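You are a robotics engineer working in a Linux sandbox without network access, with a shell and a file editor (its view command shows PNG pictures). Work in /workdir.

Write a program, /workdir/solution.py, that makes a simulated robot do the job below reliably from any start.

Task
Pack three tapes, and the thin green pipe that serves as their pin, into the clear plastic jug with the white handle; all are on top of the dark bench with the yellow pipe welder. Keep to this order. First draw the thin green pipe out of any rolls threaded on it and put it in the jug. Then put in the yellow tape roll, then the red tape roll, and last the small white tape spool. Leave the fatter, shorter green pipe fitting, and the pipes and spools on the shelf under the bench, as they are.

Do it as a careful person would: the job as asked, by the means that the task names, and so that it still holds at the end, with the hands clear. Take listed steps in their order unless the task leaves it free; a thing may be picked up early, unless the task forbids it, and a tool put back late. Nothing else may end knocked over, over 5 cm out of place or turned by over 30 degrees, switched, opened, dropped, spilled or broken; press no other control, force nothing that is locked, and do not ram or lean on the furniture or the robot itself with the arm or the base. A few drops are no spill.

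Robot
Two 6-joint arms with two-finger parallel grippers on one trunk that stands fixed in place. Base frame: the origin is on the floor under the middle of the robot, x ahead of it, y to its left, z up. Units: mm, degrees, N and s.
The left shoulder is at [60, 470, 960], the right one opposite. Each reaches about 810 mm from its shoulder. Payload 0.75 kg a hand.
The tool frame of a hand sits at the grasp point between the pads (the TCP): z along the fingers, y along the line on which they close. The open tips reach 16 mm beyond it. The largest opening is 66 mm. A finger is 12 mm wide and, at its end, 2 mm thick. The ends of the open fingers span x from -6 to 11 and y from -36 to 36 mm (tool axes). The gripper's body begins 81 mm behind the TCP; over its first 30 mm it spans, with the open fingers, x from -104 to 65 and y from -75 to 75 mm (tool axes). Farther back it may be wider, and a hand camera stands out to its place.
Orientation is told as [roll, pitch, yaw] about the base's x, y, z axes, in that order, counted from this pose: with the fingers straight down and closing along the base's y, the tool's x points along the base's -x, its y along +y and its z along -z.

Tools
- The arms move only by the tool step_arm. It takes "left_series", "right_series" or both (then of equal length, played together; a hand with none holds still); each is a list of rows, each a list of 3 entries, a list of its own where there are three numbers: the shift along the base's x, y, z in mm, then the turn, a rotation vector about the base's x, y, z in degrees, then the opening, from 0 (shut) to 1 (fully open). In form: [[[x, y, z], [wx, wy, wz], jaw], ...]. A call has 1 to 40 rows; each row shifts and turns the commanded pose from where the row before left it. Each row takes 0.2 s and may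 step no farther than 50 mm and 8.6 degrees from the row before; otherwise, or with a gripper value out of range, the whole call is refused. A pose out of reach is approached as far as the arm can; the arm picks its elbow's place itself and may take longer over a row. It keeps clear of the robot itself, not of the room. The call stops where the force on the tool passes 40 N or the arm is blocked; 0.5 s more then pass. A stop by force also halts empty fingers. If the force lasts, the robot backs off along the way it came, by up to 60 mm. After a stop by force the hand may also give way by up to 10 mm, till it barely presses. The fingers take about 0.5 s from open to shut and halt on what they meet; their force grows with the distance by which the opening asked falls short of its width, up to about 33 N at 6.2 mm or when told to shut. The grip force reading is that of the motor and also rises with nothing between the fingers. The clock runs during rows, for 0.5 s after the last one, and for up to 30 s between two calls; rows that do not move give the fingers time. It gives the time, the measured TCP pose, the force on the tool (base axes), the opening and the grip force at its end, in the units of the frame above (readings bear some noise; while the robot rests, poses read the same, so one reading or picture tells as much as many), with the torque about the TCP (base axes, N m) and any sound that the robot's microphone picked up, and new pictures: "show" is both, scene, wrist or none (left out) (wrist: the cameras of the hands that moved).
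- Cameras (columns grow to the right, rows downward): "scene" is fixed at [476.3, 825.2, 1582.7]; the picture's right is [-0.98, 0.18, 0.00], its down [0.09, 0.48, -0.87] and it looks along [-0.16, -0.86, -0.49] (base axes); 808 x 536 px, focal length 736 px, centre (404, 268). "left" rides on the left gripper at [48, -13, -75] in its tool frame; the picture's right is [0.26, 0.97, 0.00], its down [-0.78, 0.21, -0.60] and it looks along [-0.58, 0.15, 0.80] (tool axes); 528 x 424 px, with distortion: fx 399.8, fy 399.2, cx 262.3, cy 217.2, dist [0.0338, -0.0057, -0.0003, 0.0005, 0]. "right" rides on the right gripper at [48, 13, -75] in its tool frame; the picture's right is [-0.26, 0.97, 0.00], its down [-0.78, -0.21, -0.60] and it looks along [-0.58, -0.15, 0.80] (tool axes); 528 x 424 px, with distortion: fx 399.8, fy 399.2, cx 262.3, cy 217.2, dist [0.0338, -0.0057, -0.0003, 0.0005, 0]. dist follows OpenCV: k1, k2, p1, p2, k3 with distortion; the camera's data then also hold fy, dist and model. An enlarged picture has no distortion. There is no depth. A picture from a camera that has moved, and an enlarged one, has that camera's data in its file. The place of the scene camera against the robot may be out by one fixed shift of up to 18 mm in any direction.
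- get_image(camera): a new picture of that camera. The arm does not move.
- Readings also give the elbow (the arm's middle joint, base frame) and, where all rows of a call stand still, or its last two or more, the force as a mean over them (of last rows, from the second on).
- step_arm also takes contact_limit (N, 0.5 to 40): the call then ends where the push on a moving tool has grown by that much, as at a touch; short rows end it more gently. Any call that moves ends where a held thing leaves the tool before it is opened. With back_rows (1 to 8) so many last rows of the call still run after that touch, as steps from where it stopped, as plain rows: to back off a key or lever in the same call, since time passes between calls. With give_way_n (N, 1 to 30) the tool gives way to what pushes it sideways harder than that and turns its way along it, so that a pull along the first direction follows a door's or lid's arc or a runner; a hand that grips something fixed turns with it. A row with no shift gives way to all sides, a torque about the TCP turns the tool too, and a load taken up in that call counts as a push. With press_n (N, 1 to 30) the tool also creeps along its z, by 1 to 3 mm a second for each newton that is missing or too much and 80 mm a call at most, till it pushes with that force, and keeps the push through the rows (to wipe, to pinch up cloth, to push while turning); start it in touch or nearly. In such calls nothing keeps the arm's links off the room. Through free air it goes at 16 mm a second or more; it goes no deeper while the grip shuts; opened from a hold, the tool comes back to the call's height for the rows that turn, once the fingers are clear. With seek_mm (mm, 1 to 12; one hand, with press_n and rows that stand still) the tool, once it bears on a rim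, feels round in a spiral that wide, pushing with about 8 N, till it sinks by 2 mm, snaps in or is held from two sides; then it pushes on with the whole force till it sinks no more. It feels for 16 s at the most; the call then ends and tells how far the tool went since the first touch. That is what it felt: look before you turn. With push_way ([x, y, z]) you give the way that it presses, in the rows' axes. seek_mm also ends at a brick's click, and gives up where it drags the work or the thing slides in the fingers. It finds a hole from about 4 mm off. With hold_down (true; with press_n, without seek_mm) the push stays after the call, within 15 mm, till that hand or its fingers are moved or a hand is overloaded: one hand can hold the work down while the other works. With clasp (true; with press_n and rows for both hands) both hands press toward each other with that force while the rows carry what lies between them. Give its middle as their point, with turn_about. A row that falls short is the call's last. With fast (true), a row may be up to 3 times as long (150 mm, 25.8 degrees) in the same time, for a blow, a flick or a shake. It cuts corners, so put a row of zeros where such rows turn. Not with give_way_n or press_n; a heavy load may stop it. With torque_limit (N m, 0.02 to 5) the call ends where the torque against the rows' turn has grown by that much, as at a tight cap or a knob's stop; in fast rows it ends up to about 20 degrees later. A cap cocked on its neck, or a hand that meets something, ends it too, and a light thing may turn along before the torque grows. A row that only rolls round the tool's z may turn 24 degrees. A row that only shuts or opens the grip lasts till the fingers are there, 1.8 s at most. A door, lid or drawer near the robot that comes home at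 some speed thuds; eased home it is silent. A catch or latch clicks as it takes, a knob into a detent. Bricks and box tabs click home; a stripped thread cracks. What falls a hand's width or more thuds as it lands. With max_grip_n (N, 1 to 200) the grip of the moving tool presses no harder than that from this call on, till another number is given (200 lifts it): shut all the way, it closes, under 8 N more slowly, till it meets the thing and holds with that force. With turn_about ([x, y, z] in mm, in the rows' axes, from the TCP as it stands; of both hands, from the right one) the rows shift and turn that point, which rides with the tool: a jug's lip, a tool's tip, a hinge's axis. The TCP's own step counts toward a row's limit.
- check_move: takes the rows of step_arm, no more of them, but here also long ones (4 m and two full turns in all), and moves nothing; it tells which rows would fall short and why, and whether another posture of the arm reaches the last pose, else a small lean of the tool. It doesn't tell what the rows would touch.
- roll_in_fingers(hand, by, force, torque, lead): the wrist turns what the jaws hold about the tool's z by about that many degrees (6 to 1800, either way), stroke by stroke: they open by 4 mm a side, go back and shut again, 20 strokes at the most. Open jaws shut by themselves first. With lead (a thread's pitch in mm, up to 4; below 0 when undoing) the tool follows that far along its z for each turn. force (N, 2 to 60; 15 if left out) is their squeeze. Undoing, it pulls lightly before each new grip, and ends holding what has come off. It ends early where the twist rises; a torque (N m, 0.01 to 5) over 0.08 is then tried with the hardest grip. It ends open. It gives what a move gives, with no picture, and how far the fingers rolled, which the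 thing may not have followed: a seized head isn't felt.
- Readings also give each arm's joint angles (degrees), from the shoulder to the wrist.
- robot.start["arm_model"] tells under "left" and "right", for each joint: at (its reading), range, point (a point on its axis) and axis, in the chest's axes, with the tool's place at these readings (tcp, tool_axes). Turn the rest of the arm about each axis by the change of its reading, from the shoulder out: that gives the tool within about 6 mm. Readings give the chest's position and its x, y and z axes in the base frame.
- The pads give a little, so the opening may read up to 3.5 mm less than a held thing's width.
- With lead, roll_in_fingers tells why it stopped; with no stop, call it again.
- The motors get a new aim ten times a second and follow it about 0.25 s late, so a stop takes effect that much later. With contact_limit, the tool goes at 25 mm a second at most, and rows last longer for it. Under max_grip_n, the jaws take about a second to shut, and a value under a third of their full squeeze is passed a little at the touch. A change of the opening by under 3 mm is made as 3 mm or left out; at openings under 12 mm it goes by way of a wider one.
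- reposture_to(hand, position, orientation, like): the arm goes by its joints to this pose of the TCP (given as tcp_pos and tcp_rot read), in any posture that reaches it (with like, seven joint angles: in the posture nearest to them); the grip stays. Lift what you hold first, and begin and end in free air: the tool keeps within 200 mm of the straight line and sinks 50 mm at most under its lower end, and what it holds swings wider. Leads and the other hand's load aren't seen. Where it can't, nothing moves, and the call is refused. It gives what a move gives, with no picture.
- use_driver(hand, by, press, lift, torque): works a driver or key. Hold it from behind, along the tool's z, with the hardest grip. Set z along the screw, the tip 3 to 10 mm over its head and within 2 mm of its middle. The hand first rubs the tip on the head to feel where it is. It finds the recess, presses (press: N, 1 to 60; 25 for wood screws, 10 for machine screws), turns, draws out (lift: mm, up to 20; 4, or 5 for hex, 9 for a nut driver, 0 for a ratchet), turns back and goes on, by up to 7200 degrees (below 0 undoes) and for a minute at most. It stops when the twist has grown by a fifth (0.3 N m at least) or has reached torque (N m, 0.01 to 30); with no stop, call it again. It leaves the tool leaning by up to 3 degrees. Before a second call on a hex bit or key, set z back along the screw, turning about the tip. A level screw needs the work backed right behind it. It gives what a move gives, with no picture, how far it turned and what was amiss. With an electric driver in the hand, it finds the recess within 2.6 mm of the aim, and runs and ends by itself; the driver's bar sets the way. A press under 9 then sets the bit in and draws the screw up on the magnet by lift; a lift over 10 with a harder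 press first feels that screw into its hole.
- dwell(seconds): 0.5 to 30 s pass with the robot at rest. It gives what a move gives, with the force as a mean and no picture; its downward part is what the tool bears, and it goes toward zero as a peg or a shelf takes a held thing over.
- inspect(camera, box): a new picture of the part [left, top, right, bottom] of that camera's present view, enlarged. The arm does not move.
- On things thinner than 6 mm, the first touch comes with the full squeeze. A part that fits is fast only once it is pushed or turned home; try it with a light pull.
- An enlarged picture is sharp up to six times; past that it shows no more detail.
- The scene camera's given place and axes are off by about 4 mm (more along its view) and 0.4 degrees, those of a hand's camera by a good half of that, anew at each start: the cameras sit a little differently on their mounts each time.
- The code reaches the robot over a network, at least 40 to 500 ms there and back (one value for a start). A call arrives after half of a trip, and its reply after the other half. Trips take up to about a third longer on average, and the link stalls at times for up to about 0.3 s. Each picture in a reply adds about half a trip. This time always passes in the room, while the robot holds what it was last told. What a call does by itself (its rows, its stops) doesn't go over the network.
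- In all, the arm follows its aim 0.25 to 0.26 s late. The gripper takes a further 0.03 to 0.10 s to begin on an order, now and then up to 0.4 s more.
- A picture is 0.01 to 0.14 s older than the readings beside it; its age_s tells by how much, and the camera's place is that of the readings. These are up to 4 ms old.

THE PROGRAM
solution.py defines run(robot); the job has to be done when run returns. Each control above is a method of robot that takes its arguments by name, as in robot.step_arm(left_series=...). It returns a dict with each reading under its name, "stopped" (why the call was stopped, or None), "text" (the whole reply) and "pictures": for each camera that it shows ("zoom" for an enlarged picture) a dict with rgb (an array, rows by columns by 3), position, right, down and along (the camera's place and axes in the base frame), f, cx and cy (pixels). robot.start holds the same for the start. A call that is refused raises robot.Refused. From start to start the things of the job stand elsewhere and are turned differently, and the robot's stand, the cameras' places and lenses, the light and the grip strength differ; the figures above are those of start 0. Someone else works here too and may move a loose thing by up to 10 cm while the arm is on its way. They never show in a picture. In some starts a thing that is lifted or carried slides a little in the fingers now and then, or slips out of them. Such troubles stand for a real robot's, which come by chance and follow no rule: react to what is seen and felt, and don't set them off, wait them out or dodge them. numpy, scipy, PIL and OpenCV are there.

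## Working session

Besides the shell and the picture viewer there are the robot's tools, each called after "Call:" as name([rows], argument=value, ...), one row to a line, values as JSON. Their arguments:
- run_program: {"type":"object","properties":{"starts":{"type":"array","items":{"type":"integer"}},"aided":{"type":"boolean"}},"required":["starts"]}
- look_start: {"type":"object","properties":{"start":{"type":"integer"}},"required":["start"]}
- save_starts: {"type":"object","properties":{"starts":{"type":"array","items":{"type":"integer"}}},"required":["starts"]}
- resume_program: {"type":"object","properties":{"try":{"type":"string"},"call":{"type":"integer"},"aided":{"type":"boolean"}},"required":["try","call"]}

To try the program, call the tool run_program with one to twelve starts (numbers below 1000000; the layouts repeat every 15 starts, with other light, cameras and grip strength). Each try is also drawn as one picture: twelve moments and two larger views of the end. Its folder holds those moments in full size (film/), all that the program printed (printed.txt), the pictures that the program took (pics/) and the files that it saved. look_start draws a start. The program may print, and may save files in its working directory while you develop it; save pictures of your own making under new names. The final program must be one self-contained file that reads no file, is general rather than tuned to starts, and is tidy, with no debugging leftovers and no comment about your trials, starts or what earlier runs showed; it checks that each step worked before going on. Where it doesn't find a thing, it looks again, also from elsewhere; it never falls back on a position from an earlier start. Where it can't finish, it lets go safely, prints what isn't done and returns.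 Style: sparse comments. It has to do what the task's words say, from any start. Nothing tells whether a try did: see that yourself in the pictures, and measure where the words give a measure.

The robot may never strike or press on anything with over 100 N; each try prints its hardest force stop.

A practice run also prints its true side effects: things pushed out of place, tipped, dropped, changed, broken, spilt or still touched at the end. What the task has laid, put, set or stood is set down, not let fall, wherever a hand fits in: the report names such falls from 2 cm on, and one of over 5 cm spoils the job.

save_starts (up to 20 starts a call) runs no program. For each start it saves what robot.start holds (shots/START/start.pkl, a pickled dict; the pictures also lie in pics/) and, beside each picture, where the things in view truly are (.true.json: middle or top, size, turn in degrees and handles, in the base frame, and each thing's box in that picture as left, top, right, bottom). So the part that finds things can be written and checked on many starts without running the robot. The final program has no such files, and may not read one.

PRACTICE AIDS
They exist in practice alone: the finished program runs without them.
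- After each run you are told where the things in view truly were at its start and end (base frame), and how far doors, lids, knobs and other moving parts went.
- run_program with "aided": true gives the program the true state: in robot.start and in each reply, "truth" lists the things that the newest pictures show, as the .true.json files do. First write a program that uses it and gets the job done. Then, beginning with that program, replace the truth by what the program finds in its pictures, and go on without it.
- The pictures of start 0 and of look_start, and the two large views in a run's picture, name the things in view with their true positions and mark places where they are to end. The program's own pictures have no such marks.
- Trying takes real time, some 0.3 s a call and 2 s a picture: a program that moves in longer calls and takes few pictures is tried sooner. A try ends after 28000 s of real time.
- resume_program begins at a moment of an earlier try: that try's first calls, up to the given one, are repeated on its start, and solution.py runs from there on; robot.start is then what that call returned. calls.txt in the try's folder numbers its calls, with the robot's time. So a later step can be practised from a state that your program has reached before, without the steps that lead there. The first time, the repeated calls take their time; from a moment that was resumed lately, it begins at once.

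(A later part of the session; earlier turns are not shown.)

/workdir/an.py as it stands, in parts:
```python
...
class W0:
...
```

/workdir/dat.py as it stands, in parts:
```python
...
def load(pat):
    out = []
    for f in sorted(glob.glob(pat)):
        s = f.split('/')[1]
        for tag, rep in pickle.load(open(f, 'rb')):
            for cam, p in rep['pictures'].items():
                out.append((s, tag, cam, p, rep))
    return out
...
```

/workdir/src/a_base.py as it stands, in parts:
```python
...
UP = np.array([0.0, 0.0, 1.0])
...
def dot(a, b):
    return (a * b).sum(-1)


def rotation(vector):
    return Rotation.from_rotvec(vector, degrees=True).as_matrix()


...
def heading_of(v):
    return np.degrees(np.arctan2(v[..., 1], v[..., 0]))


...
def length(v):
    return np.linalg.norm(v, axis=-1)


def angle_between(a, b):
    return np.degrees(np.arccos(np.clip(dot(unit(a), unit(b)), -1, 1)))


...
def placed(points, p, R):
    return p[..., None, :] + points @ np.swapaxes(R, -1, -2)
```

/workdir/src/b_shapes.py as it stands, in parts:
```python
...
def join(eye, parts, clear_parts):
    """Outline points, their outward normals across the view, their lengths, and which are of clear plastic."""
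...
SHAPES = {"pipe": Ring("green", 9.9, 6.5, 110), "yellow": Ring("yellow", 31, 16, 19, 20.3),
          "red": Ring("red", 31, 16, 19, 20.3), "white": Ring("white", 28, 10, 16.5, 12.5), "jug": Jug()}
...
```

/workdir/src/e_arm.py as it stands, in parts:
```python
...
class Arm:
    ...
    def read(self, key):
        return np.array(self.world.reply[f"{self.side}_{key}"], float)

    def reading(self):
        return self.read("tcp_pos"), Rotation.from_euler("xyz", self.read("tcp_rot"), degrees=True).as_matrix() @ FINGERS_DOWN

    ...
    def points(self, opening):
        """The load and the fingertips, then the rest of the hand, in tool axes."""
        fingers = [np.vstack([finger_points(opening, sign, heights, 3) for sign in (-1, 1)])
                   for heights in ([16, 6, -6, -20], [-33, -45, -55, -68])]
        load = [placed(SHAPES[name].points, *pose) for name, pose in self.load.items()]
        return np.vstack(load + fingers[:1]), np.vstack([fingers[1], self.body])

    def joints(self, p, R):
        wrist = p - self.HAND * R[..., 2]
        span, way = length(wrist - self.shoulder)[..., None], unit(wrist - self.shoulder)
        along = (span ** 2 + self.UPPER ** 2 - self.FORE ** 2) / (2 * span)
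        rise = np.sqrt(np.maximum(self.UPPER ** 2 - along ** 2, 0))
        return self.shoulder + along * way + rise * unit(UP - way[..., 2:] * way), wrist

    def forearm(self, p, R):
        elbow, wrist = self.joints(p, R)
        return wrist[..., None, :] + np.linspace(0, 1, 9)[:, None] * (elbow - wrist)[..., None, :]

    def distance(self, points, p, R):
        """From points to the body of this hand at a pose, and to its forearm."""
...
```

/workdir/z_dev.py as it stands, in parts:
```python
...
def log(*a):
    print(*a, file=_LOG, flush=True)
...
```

```bash
cd /workdir; for s in 8 4 5 7 21; do echo "=== $s"; grep -n -B7 -A1 -m3 "stopped in\|SETBACK" runs/010_start$s/log.txt | cut -c1-260 | grep -v "^[0-9]*.settle" | head -24; done
```

```text
=== 8
53-    31 l 37.5 1 [ 0.  0. -6.] -> [ 378.6 -140.3  935.5] [ -4.3 -76.7 -19.4] F [ 0. -1. 21.] w 43.9 
54-    32 l 38.3 1 [ 0.  0. -6.] -> [ 378.5 -140.7  933.8] [ -4.7 -76.9 -19. ] F [-0.  7. 22.] w 43.9 
55-    33 l 39.1 1 [ 0.  0. -6.] -> [ 379.5 -140.4  932.2] [ -0.7 -77.3 -23. ] F [-3. 13. 25.] w 44.3 
56-    34 r 39.9 1 [-1.6  0.7  6. ] -> [ 391.5 -140.5  973.9] [  0.3 -33.9 150.1] F [-10.  -7. -22.] w 18.4 
57-    35 r 40.7 1 [-1.6  0.5  6. ] -> [ 390.9 -141.2  976.3] [  1.  -34.  149.3] F [-14.  -9. -27.] w 18.4 
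58-    36 r 41.5 1 [-1.2  0.9  6. ] -> [ 389.3 -140.6  979.3] [  1.7 -33.9 148.9] F [-19. -10. -32.] w 18.4 
59-    37 l 42.3 1 [ 0.  0. -6.] -> [ 379.  -141.9  933.2] [ -0.1 -77.9 -23.9] F [-4. 14. 27.] w 45.4 
60:    38 r 43.4 1 [-0.3  0.6  6. ] -> [ 389.7 -140.3  982.7] [  1.8 -33.8 148.8] F [7. 4. 3.] w 18.4 stopped in row 1 (right hand): the force on the tool passed its limit at 40 N (the readings are from after the stop); the commanded pose is now the measured o
61:SETBACK in draw_pipe the right arm was stopped: stopped in row 1 (right hand): the force on the tool passed its limit at 40 N (the readings are from after the stop); the commanded pose is now the measured one
62-    39 get_image {'camera': 'scene'} P389,-149,933/10 J370,59,935/0 T391,-147,913/17 T392,-152,895/17 W391,-159,879/17
=== 4
219-    137 r 186.8 20 [  26.4 -105.5 -137.8] -> [ 520.  -227.3  925.6] [  2.7 -40.9 103.4] F [3. 1. 7.] w 65.6 
221-    138 r 187.8 1 [ 2.8  7.9 16.5] -> [ 523.4 -223.1  925.3] [  0.4 -40.2 104.6] F [16.  2. -0.] w 64.9 
222-    139 get_image {'camera': 'right'} P488,-117,904/54 J484,-94,935/0 T483,-95,895/89 T464,-115,921/46 W515,-193,868/0
224-    140 r 189.7 3 [ -6.2  14.4 -42.4] -> [ 523.7 -210.8  917.3] [ -3.1 -40.2 106.8] F [ 1. -8. 19.] w 63.6 
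225-    141 r 190.9 2 [ -5.    2.5 -16.6] -> [ 521.3 -206.6  913.9] [ -3.  -40.2 107.4] F [-22. -13.  24.] w 63.2 
226:    142 r 192.4 2 [ -2.5  -1.6 -13.2] -> [ 520.  -205.8  913.5] [ -2.4 -40.5 107.3] F [-4. -1.  2.] w 64.6 stopped in row 2 (right hand): the force on the tool passed its limit at 40 N (the readings are from after the stop); the commanded pose is now the m
227:SETBACK in settle the right arm was stopped: stopped in row 2 (right hand): the force on the tool passed its limit at 40 N (the readings are from after the stop); the commanded pose is now the measured one
228:SETBACK in approach the right arm was stopped: stopped in row 2 (right hand): the force on the tool passed its limit at 40 N (the readings are from after the stop); the commanded pose is now the measured one
229-SETBACK in pick the right arm was stopped: stopped in row 2 (right hand): the force on the tool passed its limit at 40 N (the readings are from after the stop); the commanded pose is now the measured one
=== 5
94-    56 l 71.2 1 [ 0.  0. -6.] -> [ 436.6 -180.7  924.9] [-15.9 -79.2 -29.3] F [ 4. -7. 21.] w 44.6 
95-    57 l 72.2 1 [ 0.  0. -6.] -> [ 436.7 -180.8  924.7] [-17.1 -79.5 -28.1] F [-1.  2. 25.] w 44.7 
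96-    58 l 73.2 1 [ 0.  0. -6.] -> [ 436.9 -181.   924.3] [-18.9 -79.8 -26.3] F [-9. 15. 29.] w 44.9 
97-    59 l 74.1 1 [ 0.  0. -6.] -> [ 437.1 -182.3  922.4] [-20.8 -80.  -24.4] F [-11.  18.  32.] w 44.7 
98-    60 l 75.0 1 [ 0.  0. -6.] -> [ 437.4 -182.7  919.9] [-21.5 -80.4 -23.7] F [-11.  20.  33.] w 44.9 
99-    61 r 76.0 1 [-1.   0.7  6. ] -> [ 446.5 -189.   978.9] [  2.6 -43.3 132.9] F [-19.  -7. -33.] w 18.3 
100-    62 r 76.9 1 [-1.1  1.2  6. ] -> [ 446.5 -188.9  981.6] [  3.1 -43.2 132.4] F [-18.  -7. -33.] w 18.2 
101:    63 r 78.1 1 [-1.   1.1  6. ] -> [ 446.3 -188.6  983.6] [  3.4 -43.1 132.1] F [4. 2. 1.] w 18.2 stopped in row 1 (right hand): the force on the tool passed its limit at 40 N (the readings are from after the stop); the commanded pose is now the measured 
102:SETBACK in draw_pipe the right arm was stopped: stopped in row 1 (right hand): the force on the tool passed its limit at 40 N (the readings are from after the stop); the commanded pose is now the measured one
103-    64 get_image {'camera': 'scene'} P446,-194,929/16 J478,-27,905/87 T448,-191,914/20 T452,-203,899/20 W453,-207,881/20
--
114-watch right [ 454. -207.  917.]
115-travel right [ 315.5 -299.5 1091.5] R(33,15)
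116-    72 r 93.9 18 [-137.6 -112.2   49.2] -> [ 314.1 -297.5 1096.5] [ -0.8 -15.4  34.8] F [11.  7.  7.] w 66.0 
118-    73 get_image {'camera': 'right'} P454,-207,917/3 J445,-24,905/87 T458,-208,904/0 T459,-211,885/0 W454,-205,868/0
119-draw_pipe right left
120-approach left yellow choices
121:SETBACK in approach the left hand finds no pose that is free and within reach
122-SETBACK in draw_pipe the left hand finds no pose that is free and within reach
=== 7
26-    12 r 15.9 2 [  3.2   3.  -10.2] -> [ 485.4 -142.9  963.5] [  0.1 -34.9  44.7] F [-12. -10.  -1.] w 44.1 
27- => approach ([ 486.3 -141.7  964.3] R(45,35))
28-    13 r 17.1 2 [0. 0. 0.] -> [ 486.4 -141.9  963.7] [  0.  -35.2  44.7] F [-8. -5.  2.] w 18.3 
30-    14 r 18.0 2 [-0.7 -0.3 35.5] -> [ 485.5 -140.7  975.1] [ -0.1 -34.8  45.1] F [ -0.  -0. -11.] w 18.3 
31-    15 r 18.8 1 [ 2.4 -3.4  5.2] -> [ 487.5 -142.3  980.3] [  0.2 -34.8  44.8] F [ -0.   1. -11.] w 18.3 
32-travel right [441.3 -36.7 980.3] R(45,35) (bench)
33:    16 r 21.2 6 [-48.2 108.6 -19.5] -> [441.9 -38.8 985.1] [ -0.3 -35.3  45.2] F [3. 4. 2.] w 0.0 stopped in row 6 (right hand): the held thing left the tool; the commanded pose is now the measured one
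34:SETBACK in travel the right hand lost what it held
35:SETBACK in shift the right hand lost what it held
36-Traceback (most recent call last):
=== 21
172-travel right [ 384.4 -235.6  930.9] R(30,9)
173-    109 r 144.3 19 [  29.7 -258.3 -120.6] -> [ 379.8 -237.1  940.6] [  0.1 -10.   30. ] F [10. 12.  2.] w 65.2 
175-    110 r 145.7 2 [  3.8   0.8 -23.5] -> [ 382.5 -232.9  935.4] [  0.6 -10.8  29.9] F [-3.  5. 16.] w 64.3 
176-    111 get_image {'camera': 'right'} P338,16,904/54 J321,34,935/0 T352,34,894/90 T315,28,917/49 W389,-233,868/0
178-    112 r 147.6 4 [  4.5  -1.3 -32.2] -> [ 392.8 -223.9  921.7] [  0.2 -13.5  31.4] F [-2. 12. 33.] w 62.9 
179:    113 r 149.0 3 [ -5.6 -10.1 -18.2] -> [ 392.  -222.6  920.5] [ -0.3 -13.5  32.2] F [-4. -4. -4.] w 62.4 stopped in row 3 (right hand): the force on the tool passed its limit at 42 N (the readings are from after the stop); the commanded pose is now the m
180:SETBACK in settle the right arm was stopped: stopped in row 3 (right hand): the force on the tool passed its limit at 42 N (the readings are from after the stop); the commanded pose is now the measured one
181:SETBACK in approach the right arm was stopped: stopped in row 3 (right hand): the force on the tool passed its limit at 42 N (the readings are from after the stop); the commanded pose is now the measured one
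182-SETBACK in pick the right arm was stopped: stopped in row 3 (right hand): the force on the tool passed its limit at 42 N (the readings are from after the stop); the commanded pose is now the measured one
```

View /workdir/runs/010_start5/film.png

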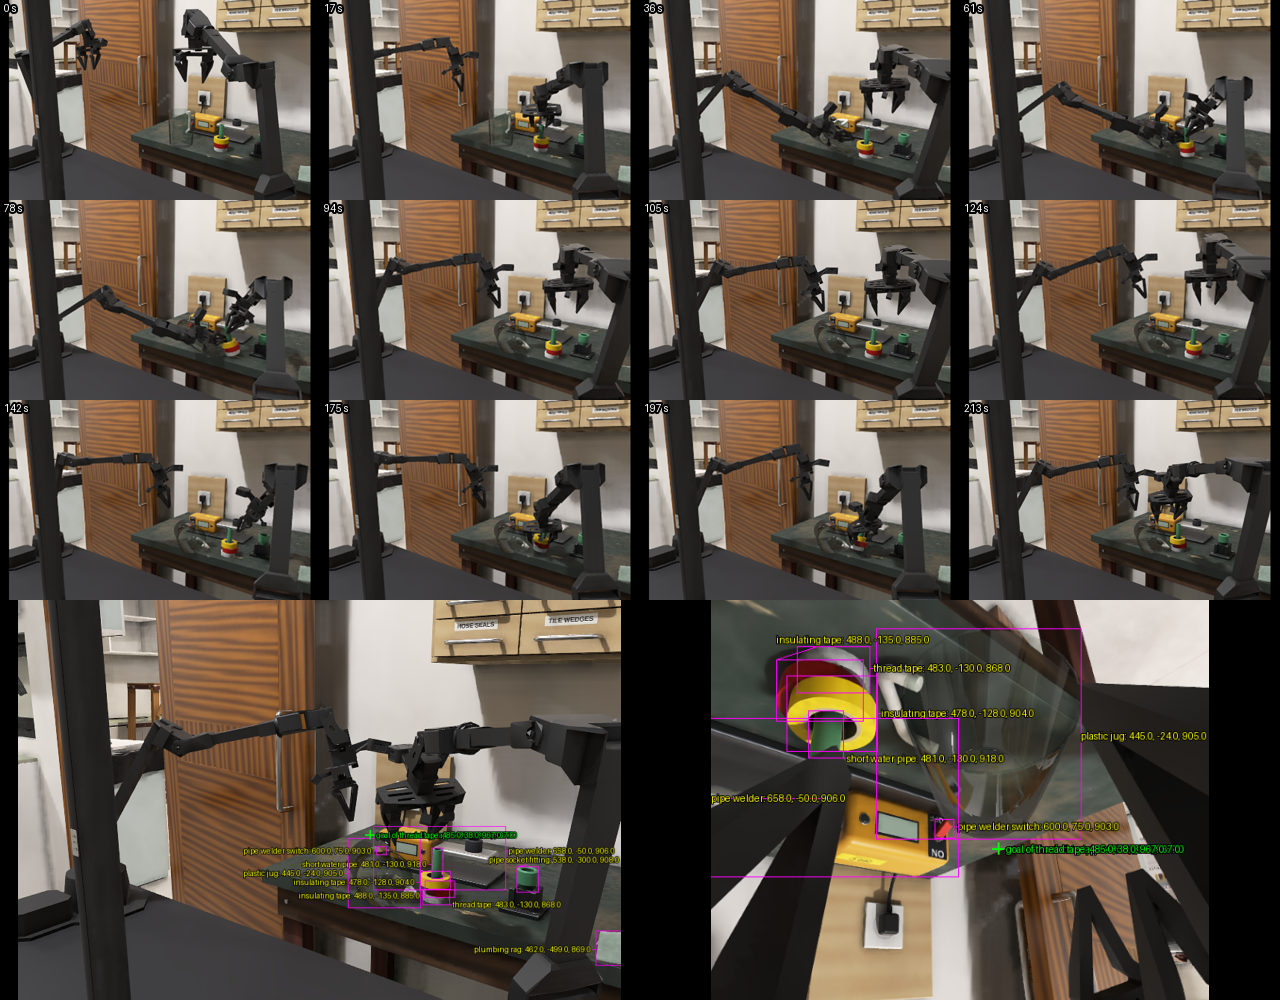

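```bash
cd /workdir && sed -n 38,95p runs/010_start5/log.txt | cut -c1-150; echo; sed -n 12,53p runs/010_start8/log.txt | cut -c1-150
```

```text
    19 r 25.8 1 [-2.6  2.2 -6.6] -> [ 441.7 -186.4  963.4] [  0.  -35.3  30.2] F [1. 1. 8.] w 18.5 
let_go right 44
    20 r 27.1 2 [0. 0. 0.] -> [ 441.5 -187.   962. ] [  0.  -35.2  30.2] F [3. 0. 6.] w 44.5 
settle right [ 440.9 -186.2 1004.3] R(29,35) 8 2
    21 r 28.9 5 [ 3.2  3.8 67. ] -> [ 443.6 -183.5 1009.2] [  0.1 -35.9  30. ] F [ 0. -0. -9.] w 44.5 
watch right [ 444.  -185.   914.1]
travel right [ 310.3 -284.3 1088.6] R(36,15)
    22 r 31.5 9 [-133.7 -103.7   76. ] -> [ 311.8 -285.7 1093.7] [  0.3 -16.8  36.2] F [-1.  1. -9.] w 66.0 
settle right [ 310.3 -284.3 1088.6] R(36,15) 6 2
    23 get_image {'camera': 'right'} P442,-184,915/0 J461,33,935/0 T441,-177,904/0 T444,-185,885/0 W442,-184,868/0
draw_pipe right left
approach left yellow choices
travel left [ 402.7 -140.7  952.9] R(-45,74)
    24 l 36.5 19 [  72.8 -295.8 -193.6] -> [ 398.5 -137.3  930.7] [  1.6 -72.  -46.6] F [ 3. -2.  5.] w 43.9 
settle left [ 402.7 -140.7  952.9] R(-45,74) 6 2
    25 l 38.0 3 [ 9.3 -6.  55.7] -> [ 407.7 -142.2  948.8] [  0.1 -73.9 -45. ] F [-0. -4. -8.] w 43.9 
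    26 l 39.0 1 [-9.7  3.2 -5.5] -> [ 399.9 -140.5  948.6] [ -0.5 -73.6 -44.5] F [ 10. -18.  -9.] w 43.9 
    27 get_image {'camera': 'left'} P442,-184,915/0 J451,5,937/73 T441,-177,904/0 T444,-185,885/0 W442,-184,868/0
settle left [ 419.7 -157.7  938.5] R(-45,74) 2.5 3
    28 l 40.6 3 [ 24.3 -18.3 -25.4] -> [ 420.7 -156.5  948.3] [ -0.3 -75.1 -44.7] F [-11.  17.   4.] w 43.9 
    29 l 41.6 1 [-1.1 -1.1 -9.9] -> [ 421.2 -156.8  938.7] [  1.5 -73.8 -46.4] F [-9. 17.  5.] w 43.9 
    30 get_image {'camera': 'left'} P442,-184,915/0 J463,-7,926/78 T441,-177,904/0 T444,-185,885/0 W442,-184,868/0
    31 l 43.4 3 [ 6.3 -8.6 -7.1] -> [ 426.6 -166.7  930.5] [ -0.3 -74.  -44.6] F [-10.  17.   6.] w 43.9 
settle left [ 434.3 -172.3  926.1] R(-45,74) 2.5 2
    32 l 44.5 2 [ 7.6 -5.4 -4.5] -> [ 434.5 -172.5  925.8] [ -0.2 -73.9 -44.7] F [-11.  17.   5.] w 43.9 
 => approach ([ 434.3 -172.3  926.1] R(-45,74))
    33 l 45.6 2 [ 0.  0. -6.] -> [ 434.7 -172.6  920.9] [ -0.4 -73.9 -44.6] F [-8. 12.  7.] w 43.9 
pick right pipe
approach right pipe <lambda>
travel right [ 466.  -208.  1006.3] R(135,45)
    34 r 49.8 17 [ 155.9   80.9 -106.5] -> [ 464.4 -208.5  993.2] [  1.9 -45.  133. ] F [-23.  -8.  -5.] w 43.9 
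settle right [ 466.  -208.  1006.3] R(135,45) 6 2
    35 r 51.0 2 [ 0.1  0.  29.4] -> [ 466.3 -206.1 1005.8] [ -0.3 -45.  135.7] F [-5. -2. -8.] w 43.9 
    36 get_image {'camera': 'right'} P442,-184,915/0 J478,-23,908/84 T441,-177,904/0 T444,-185,885/0 W442,-184,868/0
settle right [ 454.6 -196.6  983.3] R(135,45) 2.5 3
    37 r 52.8 3 [-14.6   8.5 -27.5] -> [ 454.3 -197.3  982. ] [  1.1 -45.5 134.4] F [26.  8.  1.] w 43.9 
    38 get_image {'camera': 'right'} P442,-184,915/0 J478,-23,908/84 T441,-177,904/0 T444,-184,885/0 W442,-184,868/0
    39 r 54.5 3 [-5.   5.9 -9.3] -> [ 448.9 -191.6  973.1] [  0.2 -45.  134.8] F [24.  8.  2.] w 43.9 
settle right [ 444.9 -186.8  963.7] R(135,45) 2.5 2
    40 r 55.6 2 [-4.   4.7 -9.4] -> [ 445.5 -186.6  964.3] [  0.1 -44.9 134.8] F [24.  8.  0.] w 43.9 
 => approach ([ 444.9 -186.8  963.7] R(135,45))
    41 r 57.0 2 [0. 0. 0.] -> [ 445.  -186.9  963.2] [ -0.3 -44.9 135.4] F [24.  8.  1.] w 18.1 
    42 r 57.9 1 [ 3.8  1.4 11. ] -> [ 446.  -186.5  965.6] [ -0.3 -44.7 135.2] F [-10.  -3. -14.] w 17.9 
    43 r 58.9 1 [-0.7 -0.3  6. ] -> [ 445.9 -186.5  968. ] [  0.2 -44.6 134.8] F [ -8.  -2. -15.] w 17.9 
    44 l 59.8 1 [ 0.  0. -6.] -> [ 435.9 -174.2  923.1] [ -2.2 -74.7 -43. ] F [0. 1. 6.] w 43.9 
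    45 r 60.7 1 [-0.7 -0.3  6. ] -> [ 445.4 -186.2  971.2] [  0.6 -44.7 134.5] F [ -7.  -2. -18.] w 17.9 
    46 l 61.7 1 [ 0.  0. -6.] -> [ 435.7 -175.   924.7] [ -3.7 -75.2 -41.5] F [-5. 12. 11.] w 44.1 
    47 l 62.6 1 [ 0.  0. -6.] -> [ 436.3 -176.1  924.3] [ -4.8 -75.7 -40.4] F [-6. 12. 14.] w 44.2 
    48 l 63.6 1 [ 0.  0. -6.] -> [ 436.6 -176.6  924. ] [ -5.9 -76.3 -39.2] F [-2.  4. 13.] w 44.3 
    49 l 64.5 1 [ 0.  0. -6.] -> [ 436.9 -177.3  923.5] [ -7.2 -76.7 -37.9] F [-5. 10. 16.] w 44.5 
    50 l 65.5 1 [ 0.  0. -6.] -> [ 436.9 -177.8  923. ] [ -8.4 -77.  -36.7] F [-5. 10. 17.] w 44.5 
    51 l 66.4 1 [ 0.  0. -6.] -> [ 436.9 -178.6  922. ] [ -9.8 -77.5 -35.3] F [-2.  2. 17.] w 44.5 
    52 r 67.5 1 [-0.7  0.1  6. ] -> [ 444.9 -187.7  973.5] [  1.7 -44.2 133.6] F [-13.  -3. -24.] w 17.9 
    53 l 68.4 1 [ 0.  0. -6.] -> [ 435.8 -179.7  922. ] [-11.  -77.9 -34.2] F [-7. 13. 21.] w 44.5 
    54 r 69.3 1 [-0.1  0.4  6. ] -> [ 445.7 -187.9  976.5] [  1.9 -43.7 133.7] F [-20.  -6. -29.] w 18.1 
    55 l 70.3 1 [ 0.  0. -6.] -> [ 436.5 -180.5  925.1] [-14.2 -78.7 -30.9] F [-3.  6. 22.] w 44.5 
    56 l 71.2 1 [ 0.  0. -6.] -> [ 436.6 -180.7  924.9] [-15.9 -79.2 -29.3] F [ 4. -7. 21.] w 44.6 
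    57 l 72.2 1 [ 0.  0. -6.] -> [ 436.7 -180.8  924.7] [-17.1 -79.5 -28.1] F [-1.  2. 25.] w 44.7 

arrangement
 => arrangement (right [0. 0. 0.])
draw_pipe right left
approach left yellow choices
travel left [ 338.9 -119.1  952.9] R(-22,73)
    6 l 14.2 21 [  60.8 -292.4 -187.6] -> [ 337.9 -114.5  936.4] [  6.1 -73.1 -28.2] F [ 2. -5.  5.] w 43.9 
settle left [ 338.9 -119.1  952.9] R(-22,73) 6 2
    7 l 15.2 2 [ 1.8 -8.9 46.3] -> [ 338.3 -120.1  950.7] [  0.8 -74.2 -23.5] F [-1.  1. -8.] w 43.9 
    8 get_image {'camera': 'left'} P388,-140,915/0 J370,59,935/0 T390,-140,904/0 T390,-140,885/0 W388,-140,868/0
settle left [ 361.1 -128.3  938.5] R(-22,73) 2.5 3
    9 l 16.8 3 [ 25.8  -6.2 -34.6] -> [ 363.8 -128.6  940.9] [ -1.8 -74.1 -20.8] F [-6. 20.  3.] w 43.9 
    10 l 17.5 1 [ -6.8   2.5 -10.5] -> [ 357.7 -129.8  933.8] [  1.8 -73.6 -24.3] F [-1. 12.  3.] w 43.9 
    11 l 18.3 1 [ 6.7  2.1 27.3] -> [ 362.2 -128.   933.9] [  1.8 -73.7 -24.1] F [  3. -14.  -6.] w 43.9 
    12 get_image {'camera': 'left'} P388,-140,915/0 J370,59,935/0 T390,-140,904/0 T390,-140,885/0 W388,-140,868/0
    13 l 19.4 2 [  9.8  -7.2 -16.9] -> [ 370.6 -133.1  943.1] [ -3.6 -74.8 -18.6] F [-7. 22.  2.] w 43.9 
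settle left [ 380.1 -136.2  926.1] R(-22,73) 2.5 2
    14 l 20.4 2 [  9.4  -2.8 -17.1] -> [ 382.4 -136.2  932.6] [ -0.3 -74.4 -22.3] F [-6. 21.  5.] w 43.9 
    15 l 21.3 1 [ -6.5   2.  -14.7] -> [ 380.2 -137.4  931.8] [ -2.1 -74.8 -20.9] F [ 4. -6. 10.] w 43.9 
 => approach ([ 380.1 -136.2  926.1] R(-22,73))
    16 l 22.3 2 [ 0.  0. -6.] -> [ 380.1 -137.5  931.9] [ -2.6 -74.9 -20.5] F [ 3. -7. 11.] w 44.3 
pick right pipe
approach right pipe <lambda>
travel right [ 410.7 -153.1 1010.5] R(150,35)
    17 r 26.5 18 [147.9 115.1 -84.8] -> [ 413.6 -151.2 1005.5] [  1.7 -36.2 148.7] F [-22. -14.  -6.] w 43.9 
settle right [ 410.7 -153.1 1010.5] R(150,35) 6 2
    18 r 27.3 1 [-7.3 -4.4 16.2] -> [ 410.4 -151.9 1007.1] [  1.2 -36.1 149.5] F [26. 14.  4.] w 43.9 
    19 get_image {'camera': 'right'} P388,-140,915/0 J370,59,935/0 T390,-140,904/0 T390,-140,885/0 W388,-140,868/0
settle right [ 399.6 -146.7  985.6] R(150,35) 2.5 3
    20 r 28.6 3 [-10.7   5.1 -21.6] -> [ 397.7 -148.3  985.3] [  0.1 -35.  150. ] F [22. 14.  3.] w 43.9 
    21 r 29.4 1 [  6.1   4.2 -10.5] -> [ 400.8 -146.3  988.3] [ -1.1 -34.4 150.7] F [-16. -10.  -3.] w 43.9 
    22 r 30.2 1 [-1.2 -0.4 -2.7] -> [ 401.2 -145.7  987.8] [ -0.5 -34.6 150.2] F [-21. -12.  -6.] w 43.9 
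    23 get_image {'camera': 'right'} P388,-140,915/0 J370,59,935/0 T390,-140,904/0 T390,-140,885/0 W388,-140,868/0
    24 r 31.5 3 [-10.9  -0.6  -2.9] -> [ 392.1 -145.6  969.2] [  1.5 -35.6 149.1] F [23. 12.  1.] w 43.9 
settle right [ 390.1 -141.2  964.3] R(150,35) 2.5 2
    25 r 32.4 1 [-2.   4.4 -4.9] -> [ 388.7 -140.3  963.4] [  0.1 -35.1 150.3] F [22. 14.  0.] w 43.9 
 => approach ([ 390.1 -141.2  964.3] R(150,35))
    26 r 33.5 2 [0. 0. 0.] -> [ 389.1 -139.5  963.5] [ -0.7 -34.9 150.8] F [10.  6. -0.] w 19.4 
    27 r 34.3 1 [ 3.6  2.3 11.2] -> [ 390.8 -139.9  966.8] [ -0.7 -34.2 151. ] F [-18.  -9. -21.] w 19.1 
    28 l 35.1 1 [ 0.  0. -6.] -> [ 378.2 -139.   933.6] [ -1.7 -75.7 -21.7] F [  4. -10.  14.] w 43.9 
    29 r 36.0 1 [-1.2  0.2  6. ] -> [ 391.1 -140.3  969.4] [ -0.3 -34.  150.6] F [-18. -10. -24.] w 19.1 
    30 l 36.8 1 [ 0.  0. -6.] -> [ 378.6 -139.8  936.1] [ -2.5 -76.3 -21. ] F [-1.  7. 19.] w 43.9 
    31 l 37.5 1 [ 0.  0. -6.] -> [ 378.6 -140.3  935.5] [ -4.3 -76.7 -19.4] F [ 0. -1. 21.] w 43.9 
```

```bash
cd /workdir && cat > ev.py <<'E'
import sys,re,glob
# events: changes of the true state along a run, with the step headings
for f in sorted(glob.glob(sys.argv[1]+'/log.txt')):
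    print('==',f); last={}; head=''
    for l in open(f):
        l=l.rstrip()
        if not l.startswith(' '):
            if l.startswith(('pick','shift','draw','put','SETBACK','let_go','find','recover','NOT','Traceback')):
                if l.startswith('SETBACK') and head.startswith('SETBACK'): continue
                print(l[:150])
            head=l; continue
        m=re.findall(r'([PJTW])(-?\d+),(-?\d+),(-?\d+)/(\d+)',l)
        if m:
            seen={}
            two=sum(x[0]=='T' for x in m)==2
            for k,*v in m:
                if k=='T':
                    if not two: continue
                    k='R' if 'Y' in seen else 'Y'
                seen[k]=list(map(int,v))
            ch=[f"{k}{v[0]},{v[1]},{v[2]}/{v[3]}" for k,v in seen.items() if k not in last or max(abs(a-b) for a,b in zip(v,last[k]))>int(sys.argv[2] if len(sys.argv)>2 else 4)]
            for k,v in seen.items():
                if any(c[0]==k for c in ch): last[k]=v
            if ch: print('     ',l.split()[0],' '.join(ch))
E
python3 ev.py 'runs/010_start4'; python3 ev.py 'runs/010_start21'
```

```text
== runs/010_start4/log.txt
      3 P439,-190,915/0 J437,-55,935/0 Y440,-190,904/0 R440,-190,885/0 W438,-190,868/0
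shift pipe [-45. -25.  -0.] (yellow red white)
let_go right 44
      24 P393,-215,915/1 Y395,-216,905/0 R395,-216,886/0 W394,-216,868/0
draw_pipe right left
      27 J485,-95,935/0
pick right pipe
      36 P406,-218,915/1 Y408,-219,905/0 R408,-218,886/0 W406,-218,868/0
      67 P407,-219,1014/7 Y412,-224,869/0 R518,-261,869/0 W515,-193,868/0
      71 Y408,-218,869/0
put_in_jug right pipe
      76 P468,-125,1098/21
      83 P477,-116,941/32
let_go right 28.4
      89 P488,-115,903/55
pick right yellow
put_in_jug right yellow
      100 Y481,-100,1044/10
      106 Y479,-101,983/16
let_go right 23.3
      112 Y483,-94,894/90
pick right red
put_in_jug right red
      124 R484,-101,1050/9
      130 R476,-101,985/12
let_go right 23.3
      136 R464,-115,921/46
pick right white
SETBACK in settle the right arm was stopped: stopped in row 2 (right hand): the force on the tool passed its limit at 40 N (the readings are from afte
pick right white
SETBACK in approach the right arm was stopped: stopped in row 4 (right hand): the force on the tool passed its limit at 40 N (the readings are from af
== runs/010_start21/log.txt
      3 P338,-140,915/0 J335,30,935/0 Y340,-140,904/0 R340,-140,885/0 W338,-140,868/0
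draw_pipe right left
pick right pipe
      40 P346,-145,1016/10 Y353,-150,887/44 R374,-191,879/20 W389,-233,868/0
      44 Y352,-149,881/24
put_in_jug right pipe
      49 P326,15,1095/38
      55 P330,28,954/43 J320,34,935/0
let_go right 28.8
      61 P339,20,903/56
pick right yellow
put_in_jug right yellow
      73 Y329,34,1061/23
      78 Y333,36,996/23
let_go right 23.4
      84 Y345,36,894/90
pick right red
put_in_jug right red
      98 R330,34,1061/24
      102 R331,33,997/24
let_go right 23.3
      108 Y352,34,894/90 R315,28,917/49
pick right white
SETBACK in settle the right arm was stopped: stopped in row 3 (right hand): the force on the tool passed its limit at 42 N (the readings are from afte
pick right white
SETBACK in settle the right arm was stopped: stopped in row 3 (right hand): the force on the tool passed its limit at 40 N (the readings are from afte
```

```bash
cd /workdir && cat > an2.py <<'E'
from an import *
def ang3(a,p,R):
    e,w=a.joints(p,R); up=angle_between(e-a.shoulder,UP)*np.sign(dot(e-a.shoulder,(w-a.shoulder)*[1,1,0]))
    return np.array([heading_of(w-a.shoulder),up,angle_between(w-e,UP)-up]),length(w-a.shoulder),length((w-a.shoulder)[:2]),length((e-a.shoulder)[:2])
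def data(path):
    C=pickle.load(open(path,'rb')); w=W0(C[0][2]); out=[]
    cmd={s:a.reading() for s,a in w.arms.items()}
    for k,(tool,o,rep,*_) in enumerate(C[1:],1):
        if tool=='step_arm':
          for s,a in w.arms.items():
            if s+'_series' not in o: continue
            q0=a.read('joint angles'); p,R=cmd[s]
            for r in o[s+'_series']: p=p+r[0]; R=rotation(r[1])@R
            old=w.reply; w.reply=rep; pm,Rm=a.reading(); q1=a.read('joint angles')
            if rep['stopped']: p,R=pm,Rm
            cmd[s]=(p,R); qc,rc,_,_=ang3(a,p,R); qm,rm,hw,he=ang3(a,pm,Rm)
            out.append(dict(k=k,s=s,mv=(q1-q0)[[0,1,3]],off=qc-qm,r=rm,rc=rc,hw=hw,he=he,n=len(o[s+'_series']),q=q1,F=a.read('wrist_force'),qm=qm)); w.reply=old
        w.reply=rep
    return out
if __name__=='__main__':
    import matplotlib
E
python3 - <<'E'
import sys; sys.path.insert(0,'/workdir')
import os; os.chdir('/workdir')
from an2 import *
for f in sorted(glob.glob('runs/0[01][09]*/calls.pkl')):
    D=data(f)
    for s in('left','right'):
        d=[x for x in D if x['s']==s and x['n']<=6 and abs(x['F'][2])<13]
        if len(d)<20: continue
        line=f[5:17]+' '+s[0]
        for j,(sg,th) in enumerate(((1,.3),(1,.5),(1,.8))):
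            up=[x['off'][j] for x in d if x['mv'][j]>th]; dn=[x['off'][j] for x in d if x['mv'][j]<-th]
            line+=' | +%.2f(%.2f,%d) -%.2f(%.2f,%d)'%(np.median(up),np.std(up),len(up),-np.median(dn),np.std(dn),len(dn)) if up and dn else ' | -'
        print(line)
D=data('runs/010_start5/calls.pkl')
for x in D:
    if x['s']=='left' and x['k']<34: print(x['k'],x['q'],x['off'],x['qm'],round(x['r']),round(x['rc']))
D=data('runs/010_start8/calls.pkl')
for x in D:
    if x['s']=='left' and x['k']<17: print(x['k'],x['q'],x['mv'],x['off'],round(x['r']),round(x['rc']))
# planned clearance
for run,k in(('010_start5',24),('010_start4',25)):
    C=pickle.load(open(f'runs/{run}/calls.pkl','rb'))
    while 'left_series' not in C[k][1]: k+=1
    w=W0(C[k-1][2]); a=w.arms['left']; p,R=a.reading(); J=C[k][3]['jug']; print(run,k,J[0])
    for r in C[k][1]['left_series']:
        p=p+r[0]; R=rotation(r[1])@R; pts=np.vstack(a.points(44)); d=SHAPES['jug'].distance((placed(pts,p,R)-J[0])@J[1])
        fa=SHAPES['jug'].distance((a.forearm(p,R)-J[0])@J[1]).min()-32; e,wr=a.joints(p,R)
        print(p.round(),round(d.min()),pts[d.argmin()],round(fa),'bend',round(angle_between(wr-e,R[:,2])))
E
```

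```text
Traceback (most recent call last):
  File "<stdin>", line 5, in <module>
  File "/workdir/an2.py", line 12, in data
    q0=a.read('joint angles'); p,R=cmd[s]
  File "/workdir/src/e_arm.py", line 21, in read
    return np.array(self.world.reply[f"{self.side}_{key}"], float)
                    ~~~~~~~~~~~~~~~~^^^^^^^^^^^^^^^^^^^^^^
KeyError: 'right_joint angles'
```

```bash
cd /workdir && cat >> an.py <<'E'
def calls(path):
    C=pickle.load(open(path,'rb')); m={}
    out=[]
    for c in C:
        m={**m,**c[2]}; out.append((c[0],c[1],m,*c[3:]))
    return out
E
sed -i "s/C=pickle.load(open(path,'rb')); w=W0/C=calls(path); w=W0/" an2.py
cat > /tmp/x.py <<'E'
import sys; sys.path.insert(0,'/workdir')
import os; os.chdir('/workdir')
from an2 import *
C=pickle.load(open('runs/010_start5/calls.pkl','rb')); print([list(C[k][2].keys()) for k in (1,3)])
for f in sorted(glob.glob('runs/0[01][09]*/calls.pkl')):
    D=data(f)
    for s in('left','right'):
        d=[x for x in D if x['s']==s and x['n']<=6 and abs(x['F'][2])<13]
        if len(d)<20: continue
        line=f[5:17]+' '+s[0]
        for j,(sg,th) in enumerate(((1,.3),(1,.5),(1,.8))):
            up=[x['off'][j] for x in d if x['mv'][j]>th]; dn=[x['off'][j] for x in d if x['mv'][j]<-th]
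            line+=' | %+.2f(%.2f,%d) %+.2f(%.2f,%d)'%(np.median(up),np.std(up),len(up),np.median(dn),np.std(dn),len(dn)) if up and dn else ' | -'
        print(line)
D=data('runs/010_start5/calls.pkl')
for x in D:
    if x['s']=='left' and x['k']<34: print(x['k'],x['q'],x['off'],x['qm'],round(x['r']),round(x['rc']))
D=data('runs/010_start8/calls.pkl')
for x in D:
    if x['s']=='left' and x['k']<17: print(x['k'],x['q'],x['mv'],x['off'],round(x['r']),round(x['rc']))
for run,k in(('010_start5',24),('010_start4',25)):
    C=calls(f'runs/{run}/calls.pkl')
    while 'left_series' not in C[k][1]: k+=1
    w=W0(C[k-1][2]); a=w.arms['left']; p,R=a.reading(); J=C[k][3]['jug']; print(run,k,J[0])
    for r in C[k][1]['left_series'][::1]:
        p=p+r[0]; R=rotation(r[1])@R; pts=np.vstack(a.points(44)); d=SHAPES['jug'].distance((placed(pts,p,R)-J[0])@J[1])
        fa=SHAPES['jug'].distance((a.forearm(p,R)-J[0])@J[1]).min()-32; e,wr=a.joints(p,R)
        if d.min()<60: print(p.round(),round(d.min()),pts[d.argmin()],round(fa),'bend',round(angle_between(wr-e,R[:,2])))
E
python3 /tmp/x.py 2>&1 | cut -c1-400
```

```text
[['stopped', 'text', 'time_s', 'left_tcp_pos', 'left_tcp_rot', 'left_wrist_force', 'left_moment', 'left_gripper_width', 'left_grasp_force', 'left_joint angles', 'left_elbow', 'right_tcp_pos', 'right_tcp_rot', 'right_wrist_force', 'right_moment', 'right_gripper_width', 'right_grasp_force', 'right_joint angles', 'right_elbow', "left joints allow a turn about the tool's z of", 'chest position', 'ches
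009_start12/ l | -0.16(0.08,3) +0.18(0.00,1) | +0.59(0.31,12) -1.84(0.37,10) | -0.45(0.52,27) -1.96(0.57,21)
009_start12/ r | +0.83(0.33,4) +0.78(0.00,1) | +0.98(5.12,12) +9.51(4.60,5) | -0.88(1.26,6) -1.60(3.75,10)
010_start21/ r | +0.21(0.18,7) +0.16(0.21,8) | +1.09(0.44,15) -1.56(0.45,12) | -0.92(0.73,17) -2.12(1.10,15)
010_start4/c r | +0.37(0.29,9) -0.10(0.19,6) | +0.85(0.32,22) -1.65(0.49,17) | -0.69(1.43,22) -1.72(0.88,20)
010_start5/c l | +0.02(0.10,2) +0.27(0.08,6) | -0.77(2.44,13) -0.18(1.25,7) | +10.24(3.83,8) +10.89(8.18,13)
010_start5/c r | +0.38(0.47,8) -0.16(0.62,4) | +0.61(0.69,12) -1.43(0.58,13) | +1.80(1.14,13) -0.34(0.98,16)
010_start8/c l | +0.04(0.18,4) +0.37(0.21,9) | +0.05(2.88,7) +1.15(1.18,4) | +5.50(4.05,4) -0.95(0.63,8)
010_start8/c r | +0.05(0.25,9) -0.32(0.52,3) | +0.28(0.80,21) -3.19(0.98,16) | +1.79(1.08,21) +2.24(1.44,18)
1 [49.4  1.5  0.  81.3  0.  82.5  0.2] [-0.   0.1 -0.5] [-49.4  12.7  70.1] 496 498
2 [49.5  0.2  0.  81.3 -0.1 81.9 -0.1] [ 0.2 -1.5 -0.4] [-49.5  11.4  70.1] 496 497
24 [  66.7   43.9    0.    74.3 -112.5   22.4  120.7] [ 0.3  0.  -0.7] [-66.7  55.2  63.1] 516 518
25 [  66.1   44.     0.    71.6 -111.6   21.9  119.1] [ 0.2 -2.6 -1.3] [-66.   55.3  60.4] 524 527
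26 [  66.7   43.1    0.    73.3 -112.    22.4  120.1] [ 0.1 -2.8 -0.5] [-66.7  54.3  62.1] 519 520
28 [  65.4   47.9    0.    65.1 -109.    20.8  115.7] [ 0.3  0.1 -2. ] [-65.4  59.2  53.8] 540 545
29 [  65.4   48.8    0.    64.4 -106.2   20.5  112.7] [ 0.2  0.1 -1.8] [-65.4  60.   53.2] 542 546
31 [  65.3   52.1    0.    59.8 -103.2   20.   109.9] [ 0.3 -0.1 -1.5] [-65.3  63.3  48.6] 552 556
32 [ 64.8  54.5   0.   55.9 -99.6  19.3 105.9] [ 0.3 -0.2 -1.3] [-64.8  65.8  44.5] 561 563
33 [  64.7   55.1    0.    55.8 -101.    19.2  107.4] [ 0.3 -0.2 -1.2] [-64.7  66.3  44.6] 561 563
1 [54.7 -8.1  0.  92.4 -0.1 80.7  0.8] [54.7  8.4 11.2] [ 0.4  0.6 -1.4] 460 465
2 [53.9 -9.   0.  91.5  0.1 80.7 -0.3] [-0.8 -0.9 -0.9] [ 0.3 -0.9 -1.3] 463 467
6 [ 78.9  45.2   0.   71.5 -88.3  53.5 109.3] [ 25.   54.3 -19.8] [ 0.1 -0.  -0.7] 524 526
7 [ 78.9  44.7   0.   70.1 -88.3  53.1 109.1] [ 0.  -0.5 -1.4] [ 0.1 -2.  -2.5] 528 534
9 [ 76.4  48.5   0.   64.8 -88.   50.9 107.8] [-2.5  3.8 -5.3] [ 0.1  0.  -2. ] 541 545
10 [ 77.1  49.1   0.   64.6 -87.3  51.6 107. ] [ 0.7  0.6 -0.2] [ 0.2 -0.6 -0.2] 541 542
11 [ 76.7  49.1   0.   64.7 -87.5  51.5 107.1] [-0.4  0.   0.1] [ 0.4 -3.  -0.3] 541 542
13 [ 76.   49.9   0.   62.1 -87.9  51.  107.1] [-0.7  0.8 -2.6] [ 0.6 -0.3 -0.9] 547 549
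14 [ 74.8  52.    0.   59.9 -87.7  49.6 105.7] [-1.2  2.1 -2.2] [ 0.3  0.1 -0.6] 552 554
15 [ 74.9  52.    0.   60.3 -88.6  49.4 106.9] [0.1 0.  0.4] [-0.   0.5  0.3] 551 550
16 [ 75.   52.    0.   60.3 -88.9  49.4 107.3] [0.1 0.  0. ] [-0.   1.1  0.3] 551 550
010_start5 24 [439.2  29.9 935. ]
[ 350.   75. 1069.] 54 [-2. 24. 16.] 239 bend 59
[ 354.   56. 1063.] 40 [ 9. 24. 16.] 225 bend 53
[ 359.   36. 1056.] 28 [ 9. 24. 16.] 210 bend 48
[ 364.   16. 1049.] 21 [ 9. 22. 16.] 196 bend 43
[ 371.   -7. 1051.] 24 [ 9. 22. 16.] 186 bend 37
[ 375.  -26. 1045.] 18 [ 9. 24. 16.] 171 bend 33
[ 380.  -46. 1038.] 19 [10.9 28.4  6. ] 156 bend 28
[ 385.  -66. 1031.] 20 [ 17.  39. -20.] 141 bend 25
[ 390.  -85. 1025.] 16 [ 27.  48. -45.] 127 bend 22
[ 394. -105. 1018.] 20 [ 22.  75. -73.] 115 bend 20
[ 399. -125. 1011.] 9 [ 22.  75. -73.] 104 bend 20
[ 404. -144. 1005.] 15 [ 22.  75. -96.] 97 bend 20
[ 402. -141.  977.] 14 [ 22.  75. -96.] 89 bend 20
[ 402. -141.  960.] 13 [ 22.  75. -96.] 85 bend 20
[ 402. -140.  943.] 13 [ 22.  75. -96.] 84 bend 21
[ 402. -140.  925.] 13 [ 22.  75. -96.] 84 bend 21
010_start4 25 [438.5 -76.9 935. ]
[ 347.  -36. 1073.] 56 [ 9. 24. 16.] 241 bend 60
[ 347.  -55. 1063.] 42 [ 9. 24. 16.] 227 bend 54
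[ 348.  -73. 1053.] 30 [ 9. 24. 16.] 212 bend 48
[ 348.  -91. 1043.] 20 [ 9. 24. 16.] 198 bend 44
[ 350. -113. 1043.] 21 [ 9. 24. 16.] 189 bend 40
[ 350. -131. 1033.] 21 [ 9. 24. 16.] 177 bend 37
[ 351. -149. 1023.] 26 [13.5 33.4 -6. ] 167 bend 36
[ 351. -168. 1014.] 35 [  1.5  39.  -20. ] 160 bend 36
[ 352. -186. 1004.] 41 [  7.3  75.  -73. ] 155 bend 38
[ 351. -183.  977.] 36 [-22.  75. -73.] 150 bend 37
[ 351. -183.  960.] 33 [-22.  75. -73.] 148 bend 36
[ 351. -182.  942.] 33 [-22.  75. -73.] 148 bend 36
[ 351. -182.  925.] 33 [-22.  75. -73.] 148 bend 36
```

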